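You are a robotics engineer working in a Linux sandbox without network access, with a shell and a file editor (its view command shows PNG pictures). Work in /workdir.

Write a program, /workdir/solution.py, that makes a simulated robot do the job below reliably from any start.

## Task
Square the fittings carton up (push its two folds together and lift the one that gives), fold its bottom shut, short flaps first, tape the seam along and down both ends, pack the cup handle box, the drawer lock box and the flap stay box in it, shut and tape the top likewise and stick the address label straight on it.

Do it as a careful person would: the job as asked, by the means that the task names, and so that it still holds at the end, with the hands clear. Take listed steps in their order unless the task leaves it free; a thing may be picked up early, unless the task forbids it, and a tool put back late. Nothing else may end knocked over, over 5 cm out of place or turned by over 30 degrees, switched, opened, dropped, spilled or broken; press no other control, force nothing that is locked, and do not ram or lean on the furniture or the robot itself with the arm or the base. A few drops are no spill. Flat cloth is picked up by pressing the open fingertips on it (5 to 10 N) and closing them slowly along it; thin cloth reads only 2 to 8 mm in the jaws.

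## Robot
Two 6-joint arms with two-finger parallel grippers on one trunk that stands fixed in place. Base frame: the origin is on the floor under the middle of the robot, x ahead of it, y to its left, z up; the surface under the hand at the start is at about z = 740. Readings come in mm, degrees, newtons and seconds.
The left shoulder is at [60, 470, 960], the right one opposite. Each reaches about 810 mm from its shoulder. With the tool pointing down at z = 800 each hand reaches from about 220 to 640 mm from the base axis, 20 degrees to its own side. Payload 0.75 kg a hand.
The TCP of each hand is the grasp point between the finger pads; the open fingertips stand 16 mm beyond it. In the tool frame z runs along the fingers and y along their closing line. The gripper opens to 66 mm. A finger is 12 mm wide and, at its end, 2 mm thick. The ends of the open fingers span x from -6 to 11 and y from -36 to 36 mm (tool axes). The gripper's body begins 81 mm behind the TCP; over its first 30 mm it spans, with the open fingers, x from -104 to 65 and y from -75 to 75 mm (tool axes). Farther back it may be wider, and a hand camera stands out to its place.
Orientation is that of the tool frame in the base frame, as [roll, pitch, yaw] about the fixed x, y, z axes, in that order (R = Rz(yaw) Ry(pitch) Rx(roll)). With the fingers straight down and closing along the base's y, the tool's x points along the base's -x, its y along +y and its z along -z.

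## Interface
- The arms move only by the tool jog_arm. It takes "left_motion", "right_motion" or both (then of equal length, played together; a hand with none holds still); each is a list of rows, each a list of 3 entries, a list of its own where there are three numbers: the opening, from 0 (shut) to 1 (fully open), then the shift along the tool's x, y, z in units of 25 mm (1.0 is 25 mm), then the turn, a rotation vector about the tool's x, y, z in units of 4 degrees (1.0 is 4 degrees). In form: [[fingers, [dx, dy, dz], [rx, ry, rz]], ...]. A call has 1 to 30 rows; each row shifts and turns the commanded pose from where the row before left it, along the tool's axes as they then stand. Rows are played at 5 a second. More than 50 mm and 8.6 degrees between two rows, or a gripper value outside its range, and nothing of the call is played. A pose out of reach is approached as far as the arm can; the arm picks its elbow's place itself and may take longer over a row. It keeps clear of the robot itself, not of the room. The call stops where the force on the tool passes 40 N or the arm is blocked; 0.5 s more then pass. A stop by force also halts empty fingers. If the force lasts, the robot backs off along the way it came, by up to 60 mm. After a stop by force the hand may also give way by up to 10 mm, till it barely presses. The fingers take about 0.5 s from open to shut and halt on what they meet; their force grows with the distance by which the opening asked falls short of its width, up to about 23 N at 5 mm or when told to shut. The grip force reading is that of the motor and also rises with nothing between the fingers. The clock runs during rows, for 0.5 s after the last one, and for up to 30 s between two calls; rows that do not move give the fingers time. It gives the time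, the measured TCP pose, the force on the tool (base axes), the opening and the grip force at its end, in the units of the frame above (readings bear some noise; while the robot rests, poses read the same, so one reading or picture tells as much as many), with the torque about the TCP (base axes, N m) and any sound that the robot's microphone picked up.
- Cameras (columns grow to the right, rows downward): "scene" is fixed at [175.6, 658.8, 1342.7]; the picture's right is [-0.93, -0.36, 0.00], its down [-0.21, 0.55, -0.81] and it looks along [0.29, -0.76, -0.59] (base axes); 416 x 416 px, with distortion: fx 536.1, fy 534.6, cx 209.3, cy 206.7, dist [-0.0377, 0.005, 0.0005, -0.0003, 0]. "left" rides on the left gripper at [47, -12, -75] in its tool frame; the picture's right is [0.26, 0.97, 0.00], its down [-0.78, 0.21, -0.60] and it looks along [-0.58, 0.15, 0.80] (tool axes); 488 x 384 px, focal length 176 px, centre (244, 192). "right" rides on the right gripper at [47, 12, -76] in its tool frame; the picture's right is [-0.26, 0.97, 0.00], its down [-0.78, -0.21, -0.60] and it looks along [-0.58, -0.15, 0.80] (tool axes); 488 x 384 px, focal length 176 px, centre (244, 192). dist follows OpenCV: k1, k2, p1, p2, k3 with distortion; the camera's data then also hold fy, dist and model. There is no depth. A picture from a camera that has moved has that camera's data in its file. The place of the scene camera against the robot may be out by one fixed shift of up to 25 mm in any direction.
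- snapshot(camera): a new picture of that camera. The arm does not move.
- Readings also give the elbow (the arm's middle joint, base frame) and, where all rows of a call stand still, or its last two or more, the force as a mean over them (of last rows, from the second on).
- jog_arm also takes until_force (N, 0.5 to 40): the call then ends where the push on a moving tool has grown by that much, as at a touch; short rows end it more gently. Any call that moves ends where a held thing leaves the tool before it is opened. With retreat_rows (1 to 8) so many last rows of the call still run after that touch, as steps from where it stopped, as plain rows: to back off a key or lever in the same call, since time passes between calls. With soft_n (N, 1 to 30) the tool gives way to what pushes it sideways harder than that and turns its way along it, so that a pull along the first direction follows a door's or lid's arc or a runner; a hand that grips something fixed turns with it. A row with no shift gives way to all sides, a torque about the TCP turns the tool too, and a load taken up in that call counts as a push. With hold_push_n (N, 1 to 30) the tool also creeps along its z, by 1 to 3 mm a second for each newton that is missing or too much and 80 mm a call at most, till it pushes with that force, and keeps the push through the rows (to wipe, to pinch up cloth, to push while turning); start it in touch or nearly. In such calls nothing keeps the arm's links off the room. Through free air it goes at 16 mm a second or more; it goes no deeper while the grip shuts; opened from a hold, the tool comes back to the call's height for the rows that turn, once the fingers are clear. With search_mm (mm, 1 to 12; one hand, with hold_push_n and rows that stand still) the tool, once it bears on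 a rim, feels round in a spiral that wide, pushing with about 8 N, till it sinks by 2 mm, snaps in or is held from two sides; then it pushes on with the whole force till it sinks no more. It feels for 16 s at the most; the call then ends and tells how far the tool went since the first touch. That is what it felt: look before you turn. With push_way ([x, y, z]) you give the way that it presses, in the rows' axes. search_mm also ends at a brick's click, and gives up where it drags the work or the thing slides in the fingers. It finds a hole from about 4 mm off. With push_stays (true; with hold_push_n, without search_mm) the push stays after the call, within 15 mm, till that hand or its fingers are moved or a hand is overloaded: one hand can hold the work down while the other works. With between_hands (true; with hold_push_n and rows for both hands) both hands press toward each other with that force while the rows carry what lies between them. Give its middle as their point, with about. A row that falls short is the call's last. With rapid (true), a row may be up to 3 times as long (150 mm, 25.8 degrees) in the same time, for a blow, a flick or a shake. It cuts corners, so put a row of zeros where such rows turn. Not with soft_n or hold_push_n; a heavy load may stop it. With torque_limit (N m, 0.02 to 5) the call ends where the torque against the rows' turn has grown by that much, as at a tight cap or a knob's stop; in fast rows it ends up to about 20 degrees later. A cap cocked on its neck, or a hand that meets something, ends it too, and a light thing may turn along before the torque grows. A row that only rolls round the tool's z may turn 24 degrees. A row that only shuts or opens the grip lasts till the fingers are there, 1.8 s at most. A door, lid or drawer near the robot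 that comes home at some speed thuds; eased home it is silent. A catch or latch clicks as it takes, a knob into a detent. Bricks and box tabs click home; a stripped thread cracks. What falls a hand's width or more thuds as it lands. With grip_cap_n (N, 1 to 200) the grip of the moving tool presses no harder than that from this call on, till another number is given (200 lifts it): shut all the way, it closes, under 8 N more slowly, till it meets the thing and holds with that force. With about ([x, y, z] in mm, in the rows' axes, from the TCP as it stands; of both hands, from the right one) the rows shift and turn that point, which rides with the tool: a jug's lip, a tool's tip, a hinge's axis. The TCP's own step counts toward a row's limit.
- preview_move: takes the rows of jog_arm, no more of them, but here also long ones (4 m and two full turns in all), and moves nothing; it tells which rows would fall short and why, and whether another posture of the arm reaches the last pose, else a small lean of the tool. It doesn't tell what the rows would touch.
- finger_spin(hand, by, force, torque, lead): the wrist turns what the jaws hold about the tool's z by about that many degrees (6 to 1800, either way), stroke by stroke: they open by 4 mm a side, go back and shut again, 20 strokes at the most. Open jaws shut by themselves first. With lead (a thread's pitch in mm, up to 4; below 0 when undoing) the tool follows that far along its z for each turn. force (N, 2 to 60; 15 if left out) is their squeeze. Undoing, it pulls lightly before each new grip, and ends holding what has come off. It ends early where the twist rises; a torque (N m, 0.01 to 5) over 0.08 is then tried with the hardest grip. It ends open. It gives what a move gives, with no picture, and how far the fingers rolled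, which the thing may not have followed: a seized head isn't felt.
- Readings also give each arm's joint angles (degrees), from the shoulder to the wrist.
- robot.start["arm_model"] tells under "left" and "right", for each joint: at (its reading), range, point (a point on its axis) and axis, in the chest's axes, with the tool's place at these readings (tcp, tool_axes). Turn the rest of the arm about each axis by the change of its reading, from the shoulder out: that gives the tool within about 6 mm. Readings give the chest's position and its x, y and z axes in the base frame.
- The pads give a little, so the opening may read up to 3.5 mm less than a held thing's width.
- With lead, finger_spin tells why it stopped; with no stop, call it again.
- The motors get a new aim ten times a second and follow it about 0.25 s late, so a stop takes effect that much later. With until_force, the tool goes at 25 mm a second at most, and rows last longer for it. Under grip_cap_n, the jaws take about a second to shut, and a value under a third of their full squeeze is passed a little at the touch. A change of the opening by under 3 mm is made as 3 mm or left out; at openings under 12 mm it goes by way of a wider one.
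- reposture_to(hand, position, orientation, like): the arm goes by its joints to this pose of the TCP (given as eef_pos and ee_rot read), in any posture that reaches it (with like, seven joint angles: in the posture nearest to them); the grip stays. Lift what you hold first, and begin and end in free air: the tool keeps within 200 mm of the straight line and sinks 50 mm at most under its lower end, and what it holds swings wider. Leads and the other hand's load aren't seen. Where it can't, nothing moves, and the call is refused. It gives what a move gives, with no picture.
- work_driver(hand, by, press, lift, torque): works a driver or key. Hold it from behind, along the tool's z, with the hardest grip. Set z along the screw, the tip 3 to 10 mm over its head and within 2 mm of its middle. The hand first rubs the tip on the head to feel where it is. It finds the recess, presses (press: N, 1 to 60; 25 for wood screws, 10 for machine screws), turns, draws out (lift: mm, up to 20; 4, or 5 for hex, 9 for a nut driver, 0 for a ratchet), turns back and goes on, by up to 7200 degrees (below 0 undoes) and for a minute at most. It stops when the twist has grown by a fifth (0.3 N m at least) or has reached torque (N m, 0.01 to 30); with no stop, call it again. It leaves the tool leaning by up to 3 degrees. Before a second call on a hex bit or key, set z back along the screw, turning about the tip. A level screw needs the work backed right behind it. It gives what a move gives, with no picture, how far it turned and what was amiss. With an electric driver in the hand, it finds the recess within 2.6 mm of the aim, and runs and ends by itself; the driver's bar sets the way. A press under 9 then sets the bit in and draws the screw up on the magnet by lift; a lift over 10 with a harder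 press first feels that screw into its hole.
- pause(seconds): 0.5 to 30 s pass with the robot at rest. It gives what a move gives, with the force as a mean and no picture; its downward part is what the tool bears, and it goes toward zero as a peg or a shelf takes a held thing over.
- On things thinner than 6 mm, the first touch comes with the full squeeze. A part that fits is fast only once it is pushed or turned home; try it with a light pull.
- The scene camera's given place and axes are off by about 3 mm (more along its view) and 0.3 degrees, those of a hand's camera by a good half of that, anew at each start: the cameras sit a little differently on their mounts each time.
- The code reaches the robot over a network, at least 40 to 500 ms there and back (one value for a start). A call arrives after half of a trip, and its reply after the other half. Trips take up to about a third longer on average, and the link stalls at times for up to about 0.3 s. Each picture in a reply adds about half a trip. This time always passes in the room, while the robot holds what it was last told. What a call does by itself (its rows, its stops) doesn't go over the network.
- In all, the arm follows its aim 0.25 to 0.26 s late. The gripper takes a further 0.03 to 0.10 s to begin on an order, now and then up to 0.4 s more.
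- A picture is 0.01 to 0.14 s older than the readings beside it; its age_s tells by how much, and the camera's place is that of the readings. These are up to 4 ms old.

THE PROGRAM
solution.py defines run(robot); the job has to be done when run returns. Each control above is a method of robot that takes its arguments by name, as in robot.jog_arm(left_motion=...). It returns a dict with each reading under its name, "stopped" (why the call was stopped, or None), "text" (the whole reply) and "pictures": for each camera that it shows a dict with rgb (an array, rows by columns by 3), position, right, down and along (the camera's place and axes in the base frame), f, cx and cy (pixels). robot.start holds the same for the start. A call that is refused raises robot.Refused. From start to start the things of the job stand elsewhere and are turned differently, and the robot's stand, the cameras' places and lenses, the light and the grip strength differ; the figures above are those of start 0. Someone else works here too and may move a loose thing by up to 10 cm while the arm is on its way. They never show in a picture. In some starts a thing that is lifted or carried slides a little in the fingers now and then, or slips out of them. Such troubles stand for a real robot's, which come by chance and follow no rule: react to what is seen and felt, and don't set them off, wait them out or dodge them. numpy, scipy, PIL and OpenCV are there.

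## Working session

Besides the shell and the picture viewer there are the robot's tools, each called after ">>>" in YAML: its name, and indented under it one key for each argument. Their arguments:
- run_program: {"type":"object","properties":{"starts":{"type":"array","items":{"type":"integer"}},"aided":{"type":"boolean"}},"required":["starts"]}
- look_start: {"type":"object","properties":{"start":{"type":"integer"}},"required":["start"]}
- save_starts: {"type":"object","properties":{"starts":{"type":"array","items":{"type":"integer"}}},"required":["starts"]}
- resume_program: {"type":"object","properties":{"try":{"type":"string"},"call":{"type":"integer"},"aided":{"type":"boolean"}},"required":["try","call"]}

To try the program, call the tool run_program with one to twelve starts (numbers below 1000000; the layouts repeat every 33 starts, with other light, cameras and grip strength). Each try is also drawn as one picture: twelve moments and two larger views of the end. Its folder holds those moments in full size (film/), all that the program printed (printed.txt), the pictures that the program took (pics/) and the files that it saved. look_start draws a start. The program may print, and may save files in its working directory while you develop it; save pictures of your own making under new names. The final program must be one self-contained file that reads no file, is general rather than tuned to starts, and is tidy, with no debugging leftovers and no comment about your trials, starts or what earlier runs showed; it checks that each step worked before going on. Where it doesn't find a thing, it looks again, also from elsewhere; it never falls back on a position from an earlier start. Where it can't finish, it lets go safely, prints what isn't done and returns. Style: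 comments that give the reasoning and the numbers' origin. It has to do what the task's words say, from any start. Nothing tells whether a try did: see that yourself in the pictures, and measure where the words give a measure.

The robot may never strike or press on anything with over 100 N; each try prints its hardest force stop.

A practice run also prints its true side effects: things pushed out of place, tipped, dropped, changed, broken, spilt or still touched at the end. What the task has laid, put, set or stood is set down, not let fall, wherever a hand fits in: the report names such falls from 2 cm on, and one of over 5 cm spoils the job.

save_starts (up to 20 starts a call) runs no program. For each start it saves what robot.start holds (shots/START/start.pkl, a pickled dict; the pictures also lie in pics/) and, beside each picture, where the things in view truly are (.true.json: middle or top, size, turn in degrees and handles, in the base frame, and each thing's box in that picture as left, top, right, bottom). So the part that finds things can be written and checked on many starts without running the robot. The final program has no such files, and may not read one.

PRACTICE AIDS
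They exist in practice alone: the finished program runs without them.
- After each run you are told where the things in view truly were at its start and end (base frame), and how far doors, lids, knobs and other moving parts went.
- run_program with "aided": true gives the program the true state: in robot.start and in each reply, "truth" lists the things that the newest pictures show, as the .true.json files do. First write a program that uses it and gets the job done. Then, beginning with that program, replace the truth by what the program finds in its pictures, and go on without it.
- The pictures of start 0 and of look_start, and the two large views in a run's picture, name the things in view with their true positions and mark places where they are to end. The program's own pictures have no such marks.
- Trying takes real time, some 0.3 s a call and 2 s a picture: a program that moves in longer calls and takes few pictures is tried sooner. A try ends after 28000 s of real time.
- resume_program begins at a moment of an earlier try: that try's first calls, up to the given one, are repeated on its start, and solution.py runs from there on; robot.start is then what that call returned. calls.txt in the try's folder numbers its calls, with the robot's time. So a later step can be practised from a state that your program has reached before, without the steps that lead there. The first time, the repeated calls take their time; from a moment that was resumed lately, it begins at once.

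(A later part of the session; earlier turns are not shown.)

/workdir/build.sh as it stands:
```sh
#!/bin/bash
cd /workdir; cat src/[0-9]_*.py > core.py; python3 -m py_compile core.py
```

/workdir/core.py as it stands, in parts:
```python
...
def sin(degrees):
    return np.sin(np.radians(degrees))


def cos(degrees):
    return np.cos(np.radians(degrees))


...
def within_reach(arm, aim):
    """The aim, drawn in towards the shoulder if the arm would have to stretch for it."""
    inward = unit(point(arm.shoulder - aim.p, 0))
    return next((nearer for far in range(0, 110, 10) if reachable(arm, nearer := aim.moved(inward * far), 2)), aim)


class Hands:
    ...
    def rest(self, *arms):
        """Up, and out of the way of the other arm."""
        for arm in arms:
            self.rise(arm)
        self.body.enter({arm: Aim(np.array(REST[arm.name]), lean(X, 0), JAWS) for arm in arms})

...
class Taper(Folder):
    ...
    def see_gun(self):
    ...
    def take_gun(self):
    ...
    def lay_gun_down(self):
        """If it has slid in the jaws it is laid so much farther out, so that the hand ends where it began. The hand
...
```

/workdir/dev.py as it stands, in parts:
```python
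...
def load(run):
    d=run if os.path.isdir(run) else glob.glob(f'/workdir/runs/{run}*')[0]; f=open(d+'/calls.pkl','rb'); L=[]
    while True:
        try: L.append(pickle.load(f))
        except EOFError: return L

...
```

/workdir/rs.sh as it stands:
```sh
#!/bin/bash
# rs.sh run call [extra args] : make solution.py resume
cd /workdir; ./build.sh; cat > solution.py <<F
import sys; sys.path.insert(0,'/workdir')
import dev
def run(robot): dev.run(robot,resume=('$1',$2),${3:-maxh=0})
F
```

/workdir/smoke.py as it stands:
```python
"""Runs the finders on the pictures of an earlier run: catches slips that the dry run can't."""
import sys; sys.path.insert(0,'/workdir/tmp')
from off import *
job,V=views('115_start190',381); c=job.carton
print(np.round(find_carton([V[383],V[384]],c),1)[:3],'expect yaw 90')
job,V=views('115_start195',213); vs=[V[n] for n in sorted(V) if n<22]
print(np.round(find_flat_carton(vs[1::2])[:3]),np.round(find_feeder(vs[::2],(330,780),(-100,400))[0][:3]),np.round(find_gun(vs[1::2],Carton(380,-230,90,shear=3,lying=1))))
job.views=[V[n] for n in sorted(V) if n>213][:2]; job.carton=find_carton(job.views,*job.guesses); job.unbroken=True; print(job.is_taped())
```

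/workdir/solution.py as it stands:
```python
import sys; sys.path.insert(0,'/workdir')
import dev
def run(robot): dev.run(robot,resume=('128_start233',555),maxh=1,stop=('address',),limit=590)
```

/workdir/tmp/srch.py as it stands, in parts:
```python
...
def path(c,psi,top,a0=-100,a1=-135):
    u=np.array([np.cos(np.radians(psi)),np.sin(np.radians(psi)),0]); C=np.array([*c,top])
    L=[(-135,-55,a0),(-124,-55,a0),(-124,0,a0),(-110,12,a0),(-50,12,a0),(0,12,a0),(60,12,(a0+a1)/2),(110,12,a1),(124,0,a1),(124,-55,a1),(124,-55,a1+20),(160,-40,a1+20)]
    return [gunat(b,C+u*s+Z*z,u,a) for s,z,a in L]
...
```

```bash
cd /workdir; sed -n 1,175p src/5_carton.py; ls runs/128_start233 shots | head -50
```

```text
TOUCH = 746.0   # leaning fingertips touch the table at this height
TAPING_PLACE = (355, -132), 140   # in the middle of the places where the wrists have room for the whole strip


def route(script, arm):
    return [aim for plan, _ in script for aim in plan.get(arm, ())]


def shifted(script, by):
    return [({arm: [aim.moved(by.get(arm, 0)) for aim in aims] for arm, aims in plan.items()}, mm) for plan, mm in script]


class Folder(Bench):
    """Moving and folding the carton. A script is a list of (plan, mm a row): its first plan leads through
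    free air to just short of the carton. Scripts depend on the carton's place alone, so they also serve to
    find a place where the hands can do them."""

    guesses = ()      # the states that the carton may be in, if it has been touched since it was last seen
    creased = False   # whether the upper short flaps have been creased
    holder = None     # the hand that must hold its short flap down
    alarms = 0
    shifts = 0        # how often it has been moved for the step in hand
    cramped = False   # whether there is room for that step only with the margins cut

    def see(self, behind=()):
        """Looks at the carton from both ends."""
        for _ in range(2 * bool(self.guesses)):
            block = self.guesses[0].block()
            target, way = block.at(z=TABLE + max(block.height - 70, 0)), np.clip(wrap(block.yaw - 100, 180) + 100, 70, 135)
            self.views = self.look({arm: self.vantage(arm, target, way + 90 + 90 * arm.side, 40) for arm in self.arms})
            self.carton = find_carton(self.views, *self.guesses, behind=behind)
            if size(self.carton.middle[:2] - block[:2]) < 45:
                break
            self.guesses = tuple(guess.put(self.carton, self.carton.yaw) for guess in self.guesses)   # it is seen badly from here
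        self.guesses = ()
        return self.carton

    def fits(self, script, *arms):
        off_plate, degrees = (0, 1.5) if self.cramped else (20, 4)   # to spare, for the errors of the readings
        return script and all(self.clear(aims, "carton", off_plate=off_plate) and reachable(arm, aims, degrees)
                              for arm in arms or self.arms if (aims := route(script, arm)))

    def room(self, carton):
        return min(map(carton.block().apart, self.obstacles("carton")))

    def suits(self, carton, *scripts):
        """It stands with its middle well on the table but short of the leaflet at the back, touches nothing,
        and the hands can do these scripts."""
        inside, apart = (55, 4) if self.cramped else (65 if carton.lying else 80, 8)
        return (self.near_edge + inside < carton.x < max(self.near_edge + 140, 410) and self.room(carton) > apart
                and all(self.fits(script(carton)) for script in scripts))

    def place_for(self, scripts, xy, yaw):
        """The place nearest to xy that suits, if possible with 8 mm to spare, which is how well the carton can be set down.
        The scripts after the first only save moving it again: they are given up if there is no room for all."""
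        @cache
        def suits(dx, dy, by):
            return self.suits(self.carton.put(np.add(xy, (dx, dy)), yaw + by), *scripts)

        places = sorted(product(range(-64, 121, 8), range(-200, 161, 8), (0, 8, -8)), key=lambda place: size(np.multiply(place, (1, 1, 8))))
        for spare, (dx, dy, by) in product((8, 0), places):
            if all(suits(dx + a * spare, dy + b * spare, by) for a, b in ((0, 0), (1, 0), (-1, 0), (0, 1), (0, -1))):
                return self.carton.put(np.add(xy, (dx, dy)), yaw + by)
        return self.place_for(scripts[:-1], xy, yaw) if scripts[1:] else None

    def stage(self, goal):
        """The goal, or a corner on the way to it if the straight way passes too close to something."""
        def narrowest(by):
            return min(15, *(self.room(a.towards(b, share)) for a, b in ((self.carton, by), (by, goal)) for share in (0.2, 0.4, 0.6, 0.8)))

        corners = (goal.put(xy, yaw) for xy in ((goal.x, self.carton.y), (self.carton.x, goal.y)) for yaw in (self.carton.yaw, goal.yaw))
        return max([goal, *filter(self.suits, corners)], key=lambda by: narrowest(by) + 4 * (by is goal))

    def in_place(self, scripts, xy, yaw, within=12):
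        """Whether the carton lies well for these scripts. If not, it is moved towards a place where it does."""
        carton, shut = self.carton, bool(self.carton.long_left + self.carton.long_right > 20)
        shifts, self.shifts = self.shifts, 0
        for self.cramped in (False, True):
            if abs(wrap(carton.yaw - yaw)) < within and self.suits(carton, *scripts):
                return True
            if goal := self.place_for(scripts + [lambda there: self.sliding(there, there)] * shut, xy, carton.yaw + wrap(yaw - carton.yaw)):
                break
        demand(goal, "there is no room to work on the carton")
        if size(np.subtract(goal, carton)[:3] * (1, 1, 2)) < 4 * shifts:   # it comes no nearer than this
            return True
        self.shifts, goal = shifts + 1, self.stage(goal) if shifts < 3 else goal
        if carton.shear < 60:
            self.drag_carton(goal)
        elif carton.lying:
            self.carry(goal)
        elif shut:
            self.slide(goal)
        else:
            self.work(self.towing(carton, goal), goal)
        return False

    def begin(self, script, *outcomes):
        """Goes to the beginning of a script and makes sure that the carton is still there."""
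        plan = script[0][0]
        self.rest(*(arm for arm in self.arms if arm not in plan))
        self.guesses = (self.carton,)
        self.body.enter({arm: route(script, arm) for arm in plan})
        self.approach(plan)
        self.check_carton(self.pictures(*plan))
        self.guesses = *outcomes, self.carton

    def check_carton(self, views, behind=()):
        there = still_there(views, self.carton, [*behind, self.feeder.corners(), self.label.corners()], self.alarms)
        self.alarms = 0 if there else self.alarms + 1
        demand(there, "the carton has been moved")

    def perform(self, script, **options):
        for plan, mm in script:
            self.move(plan, mm, 5, **options)

    def work(self, script, *outcomes):
        demand(script, "there is no room to work on the carton")
        self.begin(script, *outcomes)
        self.perform(script[1:])

    # ---- moving it

    def drag_carton(self, goal):
        """The flat carton is drawn by its top. Two hands turn it by 50 degrees at a time;
        if the left one can't reach, the right one fetches it."""
        carton, by = self.carton, np.clip(goal.yaw - self.carton.yaw, -50, 50)
        top, goal = TABLE + 10, goal._replace(yaw=carton.yaw + by)
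        middles = {share: carton.towards(goal, share).middle for share in np.linspace(0, 1, 5)}
        routes = {arm: self.pressing(arm, [middle + 100 * arm.side * heading(90 + by * (share - 0.5)) for share, middle in middles.items()],
                                     top, (30, 45, 55, 15)) for arm in self.arms}
        if not all(routes.values()):
            routes = {self.right: self.pressing(self.right, middles.values(), top, (15, 0, -20, 30, 37, 45, 55))}
            goal = goal._replace(yaw=carton.yaw)
            demand(routes[self.right], "the carton is out of reach")
        self.begin([({arm: [hover(aims[0])] for arm, aims in routes.items()}, 35)], goal)
        self.drag(routes, 5)

    def sliding(self, carton, goal):
        """With its long flaps folded it has no handle: the fingers stand astride two opposite corners,
        half way up the walls, or near their top where the arms' plate is in the way."""
        def corner(arm, share, out=0, up=0):
            there, (tilt, camera_up) = carton.towards(goal, share), leans[arm]
            reach = (there.u * LONG + diagonal * SHORT * heading(there.yaw - there.shear)) * arm.side / 2
            return Aim(there.middle + reach + unit(reach) * (out - 11) + Z * (up + height), lean(-unit(reach), tilt, camera_up), 30)

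        for height, diagonal in product((-10, 35), (1, -1)):
            options = {arm: product((40, 25, 55), (False, True)) for arm in self.arms}
            leans = {arm: next(options[arm]) for arm in self.arms}
            while all(leans.values()):
                script = [(self.both(corner, (0, 22, 130), (0, 22)), 30), (self.both(corner, (0,)), 8),
                          (self.both(corner, *zip(np.linspace(0, 1, 7)[1:])), 12), (self.both(corner, (1, 22)), 12),
                          (self.both(corner, (1, 22, 130)), 35)]
                unfit = [arm for arm in self.arms if not self.fits(script, arm)]
                if not unfit:
                    return script
                leans.update({arm: next(options[arm], None) for arm in unfit})
        return None

    def slide(self, goal):
        """In one go, or else to a stage from which the hands can take it on by its other corners."""
        stages = [self.carton.towards(goal._replace(x=goal.x + out / share), share) for out in (0, 15, 30) for share in (1, 0.6, 0.3, 0.05)]
        scripts = [(stage, script) for stage in stages if self.suits(stage) and (script := self.sliding(self.carton, stage))]
        demand(scripts, "the carton's corners are out of reach")
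        stage, script = next(((stage, script) for stage, script in scripts if self.sliding(stage, goal)), scripts[0])
        self.work(script, stage)

    def towing(self, carton, goal):
        """The right hand pinches the near long flap and bends it out a little. The crease then bears the far
        wall, which would else drag on the table and shear the open tube."""
        def pinch(share, up, gap, bent=0):
            there = carton.towards(goal, share)
            R = turn(there.u, -bent * (not carton.lower_shut))
            return Aim(there.top - there.n * 77 + R @ Z * (42 + up), R @ lean(there.u, tilt), gap)
runs/128_start233:
calls.pkl
calls.txt
cp
film
film.png
log.txt
my
pics
printed.txt
solution.py

shots:
0
1
10
11
12
13
14
15
16
17
18
19
2
20
21
22
23
24
25
26
27
28
29
3
30
31
32
33
34
35
36
37
38
39
4
5
6
```

```bash
cd /workdir; cat > tmp/leaf.py <<'EOF'
import json,glob,numpy as np
for s in range(33):
    L={}
    for f in glob.glob(f'shots/{s}/pics/*.true.json'):
        d=json.load(open(f))
        things=d if isinstance(d,list) else d.get('things',d)
        for t in things:
            if 'leaflet' in t['name']: L=t
    print(s,{k:v for k,v in L.items() if k not in('box','name')})
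EOF
python3 tmp/leaf.py 2>&1 | cut -c1-200; python3 - <<'EOF'
import pickle
c=pickle.load(open('/workdir/runs/128_start233/calls.pkl','rb'))
print(type(c),len(c)); print(str(c[5])[:600])
EOF
```

```text
0 {}
1 {}
2 {}
3 {'centre': [753.0, -315.0, 873.0], 'size': [420.0, 193.0, 265.0], 'yaw': -92.0, 'tilt': 0, 'foot_top_z': [740.0, 1005.0]}
4 {}
5 {'centre': [689.0, -204.0, 873.0], 'size': [420.0, 193.0, 265.0], 'yaw': -91.0, 'tilt': 0, 'foot_top_z': [740.0, 1005.0]}
6 {}
7 {}
8 {}
9 {}
10 {}
11 {'centre': [704.0, -101.0, 873.0], 'size': [420.0, 193.0, 265.0], 'yaw': -98.0, 'tilt': 0, 'foot_top_z': [740.0, 1005.0]}
12 {}
13 {}
14 {'centre': [777.0, -344.0, 873.0], 'size': [420.0, 193.0, 265.0], 'yaw': -98.0, 'tilt': 0, 'foot_top_z': [740.0, 1005.0]}
15 {}
16 {}
17 {}
18 {}
19 {'centre': [727.0, -219.0, 873.0], 'size': [420.0, 193.0, 265.0], 'yaw': -86.0, 'tilt': 0, 'foot_top_z': [740.0, 1005.0]}
20 {}
21 {}
22 {}
23 {}
24 {'centre': [635.0, -175.0, 873.0], 'size': [420.0, 193.0, 265.0], 'yaw': -88.0, 'tilt': 0, 'foot_top_z': [740.0, 1005.0]}
25 {}
26 {'centre': [709.0, -117.0, 873.0], 'size': [420.0, 193.0, 265.0], 'yaw': -83.0, 'tilt': 0, 'foot_top_z': [740.0, 1005.0]}
27 {'centre': [739.0, -230.0, 873.0], 'size': [420.0, 193.0, 265.0], 'yaw': -90.0, 'tilt': 0, 'foot_top_z': [740.0, 1005.0]}
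28 {}
29 {}
30 {}
31 {}
32 {}
<class 'tuple'> 4Traceback (most recent call last):
  File "<stdin>", line 3, in <module>
IndexError: tuple index out of range
```

```bash
cd /workdir; sed -n 1,104p dev.py | cut -c1-220
```

```text
"""development harness around core.py: logs calls, pictures, truth; checkpoints for resume"""
import sys,os,pickle,glob,traceback,time
sys.path.insert(0,'/workdir')
import numpy as np, cv2, core
np.set_printoptions(precision=1,suppress=True,linewidth=160)
LOG=None; TAP=None
def say(*a):
    global LOG
    if LOG is None: LOG=open('log.txt','w',buffering=1)
    print(*a,file=LOG)
class Tap:
    def __init__(s,robot,n=0):
        global TAP; TAP=s
        s.robot=robot; s.start=robot.start; s.Refused=robot.Refused; s.n=n; s.truth={}; s.fresh={}; s.out=open('calls.pkl','wb'); s.note('start',{},s.start); s.body=None
        os.makedirs('my',exist_ok=True)
    def note(s,name,k,r):
        s.fresh={t['name']:t for t in r.get('truth') or []}; s.truth.update(s.fresh)
        pickle.dump((s.n,name,k,r),s.out); s.out.flush()
    def __getattr__(s,name):
        def f(**k):
            try: r=getattr(s.robot,name)(**k)
            except s.Refused as e: say('   REFUSED',name,e); raise
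            s.n+=1; s.note(name,k,r)
            if name=='snapshot': cv2.imwrite(f"my/{s.n:03d}_{k['camera']}.png",r['pictures'][k['camera']]['rgb'][:,:,::-1])
            if r.get('stopped'): say('   STOP',r['stopped'][:110])
            for key in r:
                if 'out of reach' in key or key=='heard': say('  ',key[:24],r[key])
            return r
        return f
def line(b,arms,tag=''):
    r=b.reply
    say(f"#{TAP.n} {tag}t{r['clock']:.0f}",' | '.join(f"{a.name[0]} {a.aim.p.round().astype(int)} e{b.lag(a).round().astype(int)} F{np.round(r.get(a.name+'_mean force',r[a.name+'_wrist_force'])).astype(int)} o{b.gap(a):.
_move=core.Body.move
def move(s,plan,*a,**k):
    try: return _move(s,plan,*a,**k)
    finally: line(s,list(plan))
core.Body.move=move
def load(run):
    d=run if os.path.isdir(run) else glob.glob(f'/workdir/runs/{run}*')[0]; f=open(d+'/calls.pkl','rb'); L=[]
    while True:
        try: L.append(pickle.load(f))
        except EOFError: return L

# ---- job harness
def tstate():
    o=[]
    if not TAP: return ""
    for n,t in sorted(TAP.fresh.items()):
        if 'now' in t: o.append(n.replace('fittings carton ','').replace(' flap','').replace(' bottom','B').replace(' top','T').replace(' wall','W')+'=%g'%round(t['now']))
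    t=TAP.fresh.get('fittings carton inside')
    return (f"in{np.round(t['top']).astype(int)} {t['yaw']:.0f} " if t else '')+' '.join(x for x in o if not x.endswith(('=0','=-0')))
def logged(name,extra=None):
    f=getattr(core,name)
    def g(*a,**k):
        try: r=f(*a,**k)
        except core.Hitch as e: say('  ',name,'FAILED',e,AGREE[-1:]); overlay(name); raise
        say('  ',name,np.round(np.array(r,float),1),extra(a,r) if extra else ''); overlay(name); return r
    setattr(core,name,g)
def tr(n):
    t=TAP and TAP.truth.get(n); return f"true {t['handles'][0] if 'handles' in t else t['centre']} {t['yaw']} {t.get('tilt')}" if t else ''
AGREE=[]
_ag=core.Match.agreement
LASTM=[]
def ag(s,n): r=_ag(s,n); AGREE.append(r); LASTM[:]=[s,n]; return r
def overlay(name):
    if not LASTM or not TAP: return
    m,n=LASTM; ims=[]
    for v,l in list(zip(m.views,m.layers))[:4]:
        a=v.rgb[:,:,::-1].copy(); cv2.drawContours(a,cv2.findContours(v.outline(*m.shape(n)),cv2.RETR_LIST,cv2.CHAIN_APPROX_NONE)[0],-1,(0,255,0),1)
        ims.append(np.vstack([a[::1],cv2.cvtColor(((l+1)*127).astype(np.uint8),cv2.COLOR_GRAY2BGR)]))
    cv2.imwrite(f'my/ov_{TAP.n:03d}_{name}.jpg',np.hstack(ims)); LASTM.clear()
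core.Match.agreement=ag
REF=[]
_rf=core.Match.refine
def rf(s,g,*a,**k): r=_rf(s,g,*a,**k); REF.append((r-np.array(g,float))[:3].round(1)); return r
core.Match.refine=rf
last=lambda:'agree %.2f '%AGREE[-1]
logged('find_carton',lambda a,r:last()+tstate()); logged('find_box',lambda a,r:last()+a[1]+' '+tr(core.BOX_NAMES[a[1]])); logged('find_gun',lambda a,r:last()+tr('red tape gun'))
logged('find_feeder',lambda a,r:last()+tr('label feeder')); logged('find_table'); logged('calibrate'); logged('still_there',lambda a,r:last()+str(REF[-1]))
_fg=core.find_grasp
def fg(*a):
    try: r=_fg(*a)
    except core.Hitch: say('   find_grasp FAILED',AGREE[-1:]); overlay('grasp'); raise
    R=a[2]@r[1].T; say('   find_grasp',r[0].round(1),core.rotation_vector(r[1]@core.Taper.usual_grasp[1].T).round(1),last(),'handle',(a[1]-R@r[0]).round(),tr('red tape gun')); overlay('grasp'); return r
core.find_grasp=fg
for n in ('label_skew','label_seen','tape_seen'):
    if hasattr(core,n): logged(n,lambda a,r,n=n:(last() if AGREE else '')+tr('address label' if 'label' in n else 'red tape gun'))
def checkpoint(job,tag):
    b=job.body; r=b.robot; b.robot=None; reply=b.reply; b.reply={k:v for k,v in reply.items() if k!='pictures'}; views=job.__dict__.pop('views',None)
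    os.makedirs('cp',exist_ok=True); pickle.dump(job,open(f'cp/{TAP.n}.pkl','wb')); b.robot=r; job.views=views
    say(f'== CP {TAP.n} {tag} t{reply["clock"]:.0f}')
_next=core.Job.next_step; SEEN=[]
def next_step(s):
    checkpoint(s,''); r=_next(s); say('== STEP',r and r.__name__)
    SEEN.append(r and r.__name__)
    if r and (r.__name__ in STOP or TAP.n>LIMIT or SEEN[-20:]==[r.__name__]*20): raise SystemExit
    return r
next_step.__name__='next_step'; core.Job.next_step=next_step
_wd=core.Hands.withdraw; HITCHES=[]
def withdraw(s):
    say('== HITCH',repr(sys.exc_info()[1])); HITCHES.append(1)
    if len(HITCHES)>MAXH: raise SystemExit
    _wd(s)
core.Hands.withdraw=withdraw
```

```bash
cd /workdir; cat > tmp/leaf.py <<'EOF'
import sys,glob,numpy as np,re
sys.path.insert(0,'/workdir')
import dev
for run in sys.argv[1:]:
  for d in sorted(glob.glob(f'runs/{run}_*')):
    try: L=dev.load(d)
    except Exception as e: print(d,'x'); continue
    s=int(d.split('start')[1]); seq=[]
    for n,name,k,r in L:
        for t in r.get('truth') or []:
            if t['name']=='leaflet':
                c=(*t['centre'][:2],t['yaw'])
                if not seq or np.abs(np.subtract(c,seq[-1][1])).max()>1.5: seq.append((n,c))
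    print(d[5:],'lay',s%33,seq[0][1] if seq else None,[(n,tuple(np.subtract(c,seq[0][1]).astype(int).tolist())) for n,c in seq[1:]])
EOF
python3 tmp/leaf.py 112 113 114 115 116 117 119 120 121 122 124 125 128 2>&1 | cut -c1-200
```

```text
112_start184 lay 19 None []
113_start184 lay 19 None []
114_start184 lay 19 (731.0, -219.0, -86.0) []
115_start190 lay 25 None []
115_start191 lay 26 (709.0, -117.0, -83.0) []
115_start192 lay 27 (739.0, -230.0, -90.0) []
115_start193 lay 28 (750.0, -297.0, -91.0) []
115_start194 lay 29 (796.0, -360.0, -96.0) []
115_start195 lay 30 (739.0, -230.0, -90.0) []
115_start203 lay 5 (689.0, -205.0, -91.0) []
115_start217 lay 19 (727.0, -219.0, -86.0) []
116_start196 lay 31 (704.0, -409.0, -86.0) []
116_start197 lay 32 None []
116_start198 lay 0 None []
116_start199 lay 1 (726.0, -93.0, -89.0) []
116_start200 lay 2 (621.0, -274.0, -93.0) []
116_start201 lay 3 (753.0, -315.0, -92.0) []
116_start202 lay 4 None []
116_start204 lay 6 (744.0, -248.0, -98.0) []
116_start205 lay 7 (739.0, -280.0, -90.0) []
116_start223 lay 25 None []
117_start196 lay 31 (704.0, -409.0, -86.0) [(242, (3, 8, 1)), (567, (6, 9, 1))]
117_start197 lay 32 (779.0, -183.0, -91.0) []
117_start198 lay 0 (789.0, -280.0, -90.0) []
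117_start199 lay 1 (726.0, -93.0, -89.0) []
117_start200 lay 2 (621.0, -274.0, -93.0) []
117_start201 lay 3 (753.0, -315.0, -92.0) []
117_start202 lay 4 (789.0, -230.0, -90.0) []
117_start204 lay 6 (744.0, -248.0, -98.0) []
117_start205 lay 7 (739.0, -280.0, -90.0) []
117_start223 lay 25 (782.0, -175.0, -92.0) []
119_start206 lay 8 (746.0, -199.0, -85.0) []
119_start208 lay 10 None []
119_start209 lay 11 (704.0, -101.0, -98.0) []
119_start212 lay 14 (777.0, -344.0, -98.0) []
119_start213 lay 15 (797.0, -370.0, -87.0) []
120_start208 lay 10 None []
121_start208 lay 10 (885.0, -178.0, -89.0) []
122_start208 lay 10 (885.0, -178.0, -89.0) []
124_start214 lay 16 (744.0, -305.0, -87.0) []
124_start215 lay 17 None []
124_start216 lay 18 (735.0, -242.0, -94.0) []
124_start236 lay 5 (689.0, -205.0, -91.0) []
124_start241 lay 10 (885.0, -178.0, -89.0) []
124_start246 lay 15 (797.0, -370.0, -87.0) []
124_start269 lay 5 (689.0, -204.0, -91.0) []
124_start279 lay 15 (797.0, -370.0, -87.0) []
125_start218 lay 20 None []
125_start219 lay 21 (703.0, -278.0, -86.0) []
125_start220 lay 22 (746.0, -207.0, -101.0) []
125_start221 lay 23 (701.0, -351.0, -101.0) [(316, (12, 3, 3)), (580, (13, 5, 3)), (636, (20, 11, 4))]
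125_start222 lay 24 (635.0, -175.0, -88.0) []
125_start224 lay 26 (709.0, -117.0, -83.0) []
125_start302 lay 5 (689.0, -205.0, -91.0) []
125_start335 lay 5 (689.0, -205.0, -91.0) [(382, (2, 1, 1))]
128_start225 lay 27 (739.0, -230.0, -90.0) []
128_start226 lay 28 (750.0, -297.0, -91.0) []
128_start227 lay 29 (796.0, -360.0, -96.0) []
128_start228 lay 30 (739.0, -230.0, -90.0) [(300, (6, 1, 1)), (620, (14, 3, 3)), (641, (20, 4, 5)), (652, (24, 4, 6)), (653, (29, 6, 4))]
128_start230 lay 32 (779.0, -183.0, -91.0) []
128_start231 lay 0 (789.0, -280.0, -90.0) []
128_start232 lay 1 (726.0, -93.0, -89.0) []
128_start233 lay 2 (621.0, -274.0, -93.0) [(575, (17, 5, 2)), (582, (19, 4, 2)), (586, (21, 4, 1))]
128_start234 lay 3 (753.0, -315.0, -92.0) []
128_start235 lay 4 None []
```

```bash
cd /workdir; grep -n "CP\|STEP\|HITCH\|find_gun\|find_grasp" runs/125_start221/log.txt | cut -c1-170 | sed -n 1,70p; echo; grep -n "STEP tape\|HITCH\|find_gun\|find_grasp" runs/128_start228/log.txt | cut -c1-170
```

```text
16:   find_gun [ 278.2 -627.8    0.     0. ] agree 0.94 true [293.0, -622.0, 769.0] 2.0 0
31:== HITCH Hitch('the thing has left the fingers')
48:== HITCH Hitch("the drawer lock box isn't in the jaws")
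107:   find_gun [ 280.5 -625.7    1.     0. ] agree 0.93 true [293.0, -622.0, 769.0] 2.0 0
111:   find_gun [ 285.8 -626.     0.7    0. ] agree 0.96 true [293.0, -622.0, 769.0] 2.0 0
119:   find_gun [ 405.2 -650.5   15.     0. ] agree 0.93 true [418.0, -644.0, 769.0] 16.0 0
123:== CP 121  t237
126:== STEP square
136:== CP 133  t263
139:== STEP square
150:== CP 147  t285
153:== STEP square
177:== CP 174  t335
180:== STEP roll
191:== CP 190  t363
195:== STEP roll
205:== CP 207  t401
208:== STEP fold_short_flaps
219:== CP 226  t436
222:== STEP fold_long_flaps
232:== CP 238  t461
235:== STEP fold_long_flaps
249:== CP 255  t488
252:== STEP tape
255:   find_gun [ 404.9 -650.4   15.1    0. ] agree 0.92 true [418.0, -644.0, 769.0] 16.0 0
268:   find_grasp [ 34.9   0.  -21.7] [ 0.  -5.1 -0. ] agree 0.96  handle [ 479. -246. 1086.] true [487.0, -238.0, 1085.0] 65.0 94
307:   find_grasp [ 24.8   0.  -19.5] [  0.  -15.1  -0. ] agree 0.94  handle [ 511. -264. 1192.] true [518.0, -258.0, 1198.0] 119.0 91
312:== CP 312  t621
318:== STEP roll
326:== CP 325  t646
329:== STEP roll
337:== CP 336  t663
340:== STEP roll
350:== CP 351  t692
353:== STEP roll
362:== CP 363  t716
365:== STEP pack
376:== CP 378  t743
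379:== STEP pack
407:== CP 408  t804
410:== STEP pack
415:== CP 414  t816
416:== STEP pack
442:== CP 439  t864
445:== STEP pack
450:== CP 445  t876
451:== STEP pack
481:== CP 474  t928
484:== STEP pack
489:== CP 480  t941
490:== STEP fold_short_flaps
500:== CP 490  t961
503:== STEP fold_long_flaps
513:== CP 502  t987
516:== STEP fold_long_flaps
530:== CP 519  t1015
533:== STEP tape
538:   find_gun [ 417.4 -648.6   16.     0. ] agree 0.93 true [430.0, -642.0, 769.0] 17.0 0
551:   find_grasp [ 41.3   0.  -17.6] [ 0.  -5.7  0. ] agree 0.95  handle [ 503. -240. 1023.] true [510.0, -233.0, 1023.0] 58.0 95
590:   find_grasp [ 39.8   0.  -20.7] [  0.  -13.9   0. ] agree 0.94  handle [ 528. -258. 1128.] true [540.0, -247.0, 1127.0] 91.0 93
595:== CP 576  t1147
599:== STEP tape
604:   find_gun [ 422.2 -648.9   16.7    0. ] agree 0.93 true [434.0, -642.0, 769.0] 17.0 0
617:   find_grasp [ 42.3   0.  -18.8] [-0.  -5.1 -0. ] agree 0.95  handle [ 503. -240. 1020.] true [510.0, -232.0, 1019.0] 59.0 95
657:   find_grasp [ 36.4   0.  -20.3] [ -0.  -13.7  -0. ] agree 0.97  handle [ 533. -261. 1126.] true [542.0, -252.0, 1122.0] 70.0 94
662:== CP 634  t1290
668:== STEP address
711:== CP 680  t1389
712:== STEP None
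718:   find_gun [ 432.9 -645.7   17.     0. ] agree 0.93 true [444.0, -639.0, 769.0] 18.0 0

14:== HITCH Hitch("the label feeder isn't to be seen")
36:   find_gun [ 314.2 -599.9    9.9    0. ] agree 0.95 true [315.0, -599.0, 769.0] 10.0 0
65:== HITCH Hitch('the thing has left the fingers')
82:== HITCH Hitch("the flap stay box isn't in the jaws")
129:   find_gun [ 316.1 -600.6   10.3    0. ] agree 0.94 true [315.0, -599.0, 769.0] 10.0 0
133:   find_gun [ 314.2 -599.9   10.1    0. ] agree 0.97 true [315.0, -599.0, 769.0] 10.0 0
141:   find_gun [ 410.6 -649.8   15.     0. ] agree 0.94 true [411.0, -649.0, 769.0] 15.0 0
232:== STEP tape
235:   find_gun [ 411.2 -649.5   14.9    0. ] agree 0.94 true [411.0, -649.0, 769.0] 15.0 0
248:   find_grasp [ 40.3   0.  -12. ] [ 0.  -1.6  0. ] agree 0.94  handle [ 482. -232. 1093.] true [480.0, -232.0, 1095.0] 77.0 91
254:== HITCH Hitch('the thing has left the fingers')
265:== STEP tape
268:   find_gun [ 468.5 -433.4   54.6    0. ] agree 0.95 true [467.0, -432.0, 769.0] 54.0 0
272:   find_gun [ 469.2 -430.1   53.2    0. ] agree 0.98 true [467.0, -432.0, 769.0] 54.0 0
280:   find_gun [ 407.6 -646.7   16.2    0. ] agree 0.94 true [407.0, -646.0, 769.0] 16.0 0
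293:   find_grasp [ 42.5   0.  -12.7] [ 0.  -1.5 -0. ] agree 0.95  handle [ 487. -230. 1095.] true [485.0, -230.0, 1096.0] 70.0 91
327:   find_grasp [33.   0.  -9.5] [ 0.  -6.5 -0. ] agree 0.97  handle [ 515. -251. 1198.] true [512.0, -251.0, 1204.0] 47.0 92
558:== STEP tape
563:   find_gun [ 415.9 -642.3   16.3    0. ] agree 0.94 true [416.0, -642.0, 769.0] 16.0 0
576:   find_grasp [ 40.8   0.  -11.9] [ 0.  -1.6  0. ] agree 0.95  handle [ 507. -229. 1020.] true [506.0, -229.0, 1023.0] 72.0 91
615:   find_grasp [ 25.8   0.  -12.7] [ -0.  -10.9   0. ] agree 0.93  handle [ 530. -255. 1118.] true [532.0, -254.0, 1135.0] 108.0 92
619:== HITCH Hitch('the thing has left the fingers')
630:== STEP tape
635:   find_gun [ 604.9 -592.5   85.2    0. ] agree 0.88 true [604.0, -593.0, 769.0] 86.0 0
639:   find_gun [ 604.7 -590.9   85.4    0. ] agree 0.97 true [604.0, -593.0, 769.0] 86.0 0
647:   find_gun [ 404.7 -643.6   15.7    0. ] agree 0.94 true [404.0, -643.0, 769.0] 16.0 0
662:   find_grasp [-19.7   0.   -9.3] [-0.  14.2 -0. ] agree 0.84  handle [ 527. -245.  981.] true [526.0, -241.0, 981.0] 135.0 90
664:== HITCH Hitch("the right hand can't reach [ 512. -613. 1015.]")
727:   find_gun FAILED the tape gun isn't to be seen [np.float64(0.5545454545454546)]
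737:   find_gun [ 679.8 -436.   103.6    0. ] agree 0.91 true [679.0, -434.0, 769.0] 104.0 0
741:   find_gun [ 678.7 -433.2  103.9    0. ] agree 0.96 true [679.0, -434.0, 769.0] 104.0 0
749:   find_gun [ 334.3 -602.6   15.4    0. ] agree 0.94 true [333.0, -602.0, 769.0] 15.0 0
753:   find_gun [ 335.4 -601.7   15.1    0. ] agree 0.97 true [333.0, -602.0, 769.0] 15.0 0
761:   find_gun [ 315.9 -598.9   10.8    0. ] agree 0.94 true [315.0, -598.0, 769.0] 11.0 0
```

```bash
cd /workdir; grep -n -B3 "STEP tape" runs/128_start234/log.txt | grep CP; cat > tmp/th_lay.py <<'EOF'
import core, numpy as np
from core import *
def then(job):
    arm=job.right
    job.rest(*job.arms)
    S=core.STAND
    core.STAND=S._replace(x=S.x+60*cos(15),y=S.y+60*sin(15))
    job.gun_home=job.gun_home._replace(y=-500)
    job.grasp=np.array([-19.0,0,-14]),job.usual_grasp[1]
    orig=job.raising
    job.raising=lambda g:tuple([within_reach(arm,a) for a in aims] for aims in orig(g))
    job.take_gun()
    del job.raising
    job.gun=job.gun._replace(x=job.gun.x-60*cos(15),y=job.gun.y-60*sin(15))
    job.lay_gun_down()
    job.see_gun()
EOF

```

```text
221-== CP 227  t378
524-== CP 509  t916
```

```bash
cd /workdir; ./rs.sh 128_start234 227 "maxh=1,then=__import__('tmp.th_lay').th_lay.then"
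```

```text
(no output)
```

>>> resume_program:
  try: "128_start234"
  call: 227
  aided: true

```text
start 234: the program ran to its end; ended at 455 s after 37 calls; force stops 0; side effects: none; picture: runs/131_start234/film.png
truly, at the start (base frame, mm): fittings carton middle [366.0, -233.0, 742.0], turned 8.0 degrees; cup handle box middle [366.0, 132.0, 761.0], turned -150.0 degrees; fittings carton inside top [372.0, -277.0, 818.0], turned 8.0 degrees; drawer lock box middle [298.0, 8.0, 760.0], turned -26.0 degrees; flap stay box middle [419.0, -15.0, 757.0], turned 17.0 degrees; address label middle [500.0, 106.0, 815.0], turned -82.0 degrees; fittings carton front bottom flap middle [378.0, -321.0, 742.0], turned to 0.0 degrees (shut 90.0, open 0.0); fittings carton left bottom flap middle [343.0, -322.0, 748.0], turned to 0.0 degrees (shut 90.0, open 0.0); fittings carton left wall middle [332.0, -237.0, 748.0], turned to 2.0 degrees (shut 90.0, open 0.0); fittings carton back bottom flap middle [527.0, -300.0, 751.0], turned to 0.0 degrees (shut 90.0, open 0.0); fittings carton back wall middle [515.0, -212.0, 751.0], turned to 178.0 degrees (shut 90.0, open 0.0); label feeder middle [526.0, 109.0, 777.0], turned -82.0 degrees; fittings carton left top flap middle [320.0, -153.0, 748.0], turned to 0.0 degrees (shut 90.0, open 0.0); fittings carton front top flap middle [354.0, -145.0, 742.0], turned to 0.0 degrees (shut 90.0, open 0.0); fittings carton back top flap middle [503.0, -124.0, 751.0], turned to 0.0 degrees (shut 90.0, open 0.0); red tape gun middle [429.0, -599.0, 769.0], turned -7.0 degrees
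truly, at the end (base frame, mm): fittings carton middle [303.0, -194.0, 866.0], turned -40.0 degrees; cup handle box middle [257.0, 229.0, 761.0], turned -90.0 degrees; drawer lock box middle [345.0, 216.0, 760.0], turned 90.0 degrees; flap stay box middle [329.0, 333.0, 757.0], turned 90.0 degrees; address label middle [500.0, 106.0, 815.0], turned -82.0 degrees; red tape gun middle [548.0, -595.0, 769.0], turned 14.0 degrees; label feeder middle [526.0, 109.0, 777.0], turned -82.0 degrees; leaflet middle [753.0, -315.0, 873.0], turned -92.0 degrees; fittings carton left wall middle [268.0, -64.0, 866.0], turned to 88.6 degrees (shut 90.0, open 0.0); fittings carton left bottom flap middle [297.0, -90.0, 913.0], turned to 90.2 degrees (shut 90.0, open 0.0); fittings carton right wall middle [439.0, -209.0, 866.0], turned to 88.6 degrees (shut 90.0, open 0.0); fittings carton back bottom flap middle [386.0, -101.0, 943.0], turned to 47.6 degrees (shut 90.0, open 0.0); fittings carton back wall middle [404.0, -79.0, 866.0], turned to 91.4 degrees (shut 90.0, open 0.0)
truly, parts that move: fittings carton front bottom flap turns from 90 (shut) to 0 (open) degrees: 0 at the start, -3.8 to 90.3 on the way, 46.5 at the end; fittings carton left bottom flap turns from 90 (shut) to 0 (open) degrees: 0 at the start, 0 to 160.5 on the way, 90.2 at the end; fittings carton left wall turns from 90 (shut) to 0 (open) degrees: 2 at the start, 2 to 135 on the way, 88.6 at the end; fittings carton back bottom flap turns from 90 (shut) to 0 (open) degrees: 0 at the start, -1.5 to 90.3 on the way, 47.6 at the end; fittings carton back wall turns from 90 (shut) to 0 (open) degrees: 178 at the start, 45 to 178 on the way, 91.4 at the end; fittings carton left top flap turns from 90 (shut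) to 0 (open) degrees: 0 at the start, 0 to 0.4 on the way, 0.2 at the end; fittings carton front top flap turns from 90 (shut) to 0 (open) degrees: 0 at the start, 0 to 2.8 on the way, 2 at the end; fittings carton back top flap turns from 90 (shut) to 0 (open) degrees: 0 at the start, -0.6 to 1.4 on the way, -0.4 at the end
```

```bash
cd /workdir; cat runs/131_start234/log.txt | cut -c1-200 | head -70
```

```text
#228 t379 l [ 409  -76 1010] e[-3 -3  4] F[ 0  0 -1] o0
#229 t380 r [ 309 -194 1010] e[-2  3  3] F[ 0  1 -2] o0
#230 t384 l [ 310  330 1000] e[ 0 -3  3] F[ 2 -1  1] o66 | r [ 310 -450 1000] e[-1  5 -2] F[-1  0 -1] o66
#231 t387 r [ 498 -627 1000] e[ 2  6 -4] F[-4  1 -2] o66
   find_gun [ 410.4 -649.1   14.4    0. ] agree 0.95 true [407.0, -648.0, 769.0] 14.0 0
#233 t389 r [ 444 -640  878] e[ 1  8 -2] F[ 1 -2  1] o66
#234 t390 r [ 444 -640  803] e[-1  8 -2] F[0 1 1] o66
#235 t392 r [ 444 -640  803] e[-1  8 -2] F[1 0 1] o66
   find_gun [ 411.2 -648.1   14.1    0. ] agree 0.98 true [407.0, -648.0, 769.0] 14.0 0
#237 t394 r [ 445 -640  748] e[ 0  2 -3] F[0 1 0] o66
#238 t395 r [ 445 -640  748] e[ 1  1 -3] F[-1  1  2] o22
#239 t397 r [ 502 -625  749] e[ 1  1 -3] F[-4  0 -1] o22
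#240 t399 r [ 502 -625  749] e[ 4  1 -1] F[-3  1  0] o66
#241 t401 r [ 502 -625  878] e[3 0 0] F[ 0  0 -2] o66
#242 t403 r [ 502 -625 1000] e[ 0 -4  0] F[ 1  0 -2] o66
#243 t404 r [ 555 -611 1000] e[ 2 -3 -2] F[-5  2 -2] o66
   find_gun [ 467.7 -632.7   14.4    0. ] agree 0.94 true [463.0, -633.0, 769.0] 14.0 0
#245 t406 r [ 555 -611 1040] e[ 2 -3 -1] F[-6  3 -2] o66
#247 t411 r [ 483 -629  865] e[-4  1 -8] F[0 0 1] o66
#248 t412 r [ 449 -637  790] e[-5  4 -6] F[ 0 -1  2] o66
#249 t414 r [ 449 -637  790] e[-5  4 -6] F[1 0 1] o66
#250 t415 r [ 449 -637  755] e[ 2 -2  2] F[-1  1  2] o66
#251 t417 r [ 449 -637  755] e[ 3 -2  2] F[-1  1  1] o22
#252 t422 r [ 536 -615  981] e[-1  0 -3] F[-6  2 -6] o22
#254 t430 r [ 462 -432 1053] e[-4  2  1] F[-2  1 -4] o22
   find_grasp [-16.5   0.   -6.3] [  0.  -10.6   0. ] agree 0.96  handle [ 456. -433. 1037.] true [447.0, -432.0, 1037.0] 2.0 100
#257 t439 r [ 519 -620 1013] e[-1 -3  2] F[-5  2 -6] o22
#258 t444 r [ 449 -638  763] e[ 0 -1  1] F[-1  1  1] o22
#259 t446 r [ 449 -638  763] e[0 0 1] F[0 0 1] o66
#260 t448 r [ 483 -629  861] e[-1 -1  0] F[ 0  0 -2] o66
#261 t450 r [ 483 -629 1040] e[0 1 4] F[ 0  0 -1] o66
#263 t454 r [ 553 -612 1000] e[ -1   1 -10] F[ 6 -3  2] o66
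   find_gun [ 466.  -635.8   14.6    0. ] agree 0.95 true [462.0, -636.0, 769.0] 14.0 0
```

```bash
cd /workdir; ./build.sh; python3 smoke.py 2>&1 | tail -3; python3 dry2.py 30 2>&1 | tail -5; cp core.py tmp/cand_C.py; cp core.py solution.py; python3 -m pyflakes solution.py 2>&1 | head; grep -n "open(\|import os\|pickle\|truth" solution.py
```

```text
[363.5  -0.8  89.5] expect yaw 90
[ 380. -230.   90.] [531. 140.   0.] [ 313. -598.    9.    0.]
True
30 ok {'t': 1023, 'calls': 378, 'pics': 122, 'rep': 16} cpu 10
   !! prepare: right hits gun  @[ 375. -584.  748.]
python3.13: No module named pyflakes
```

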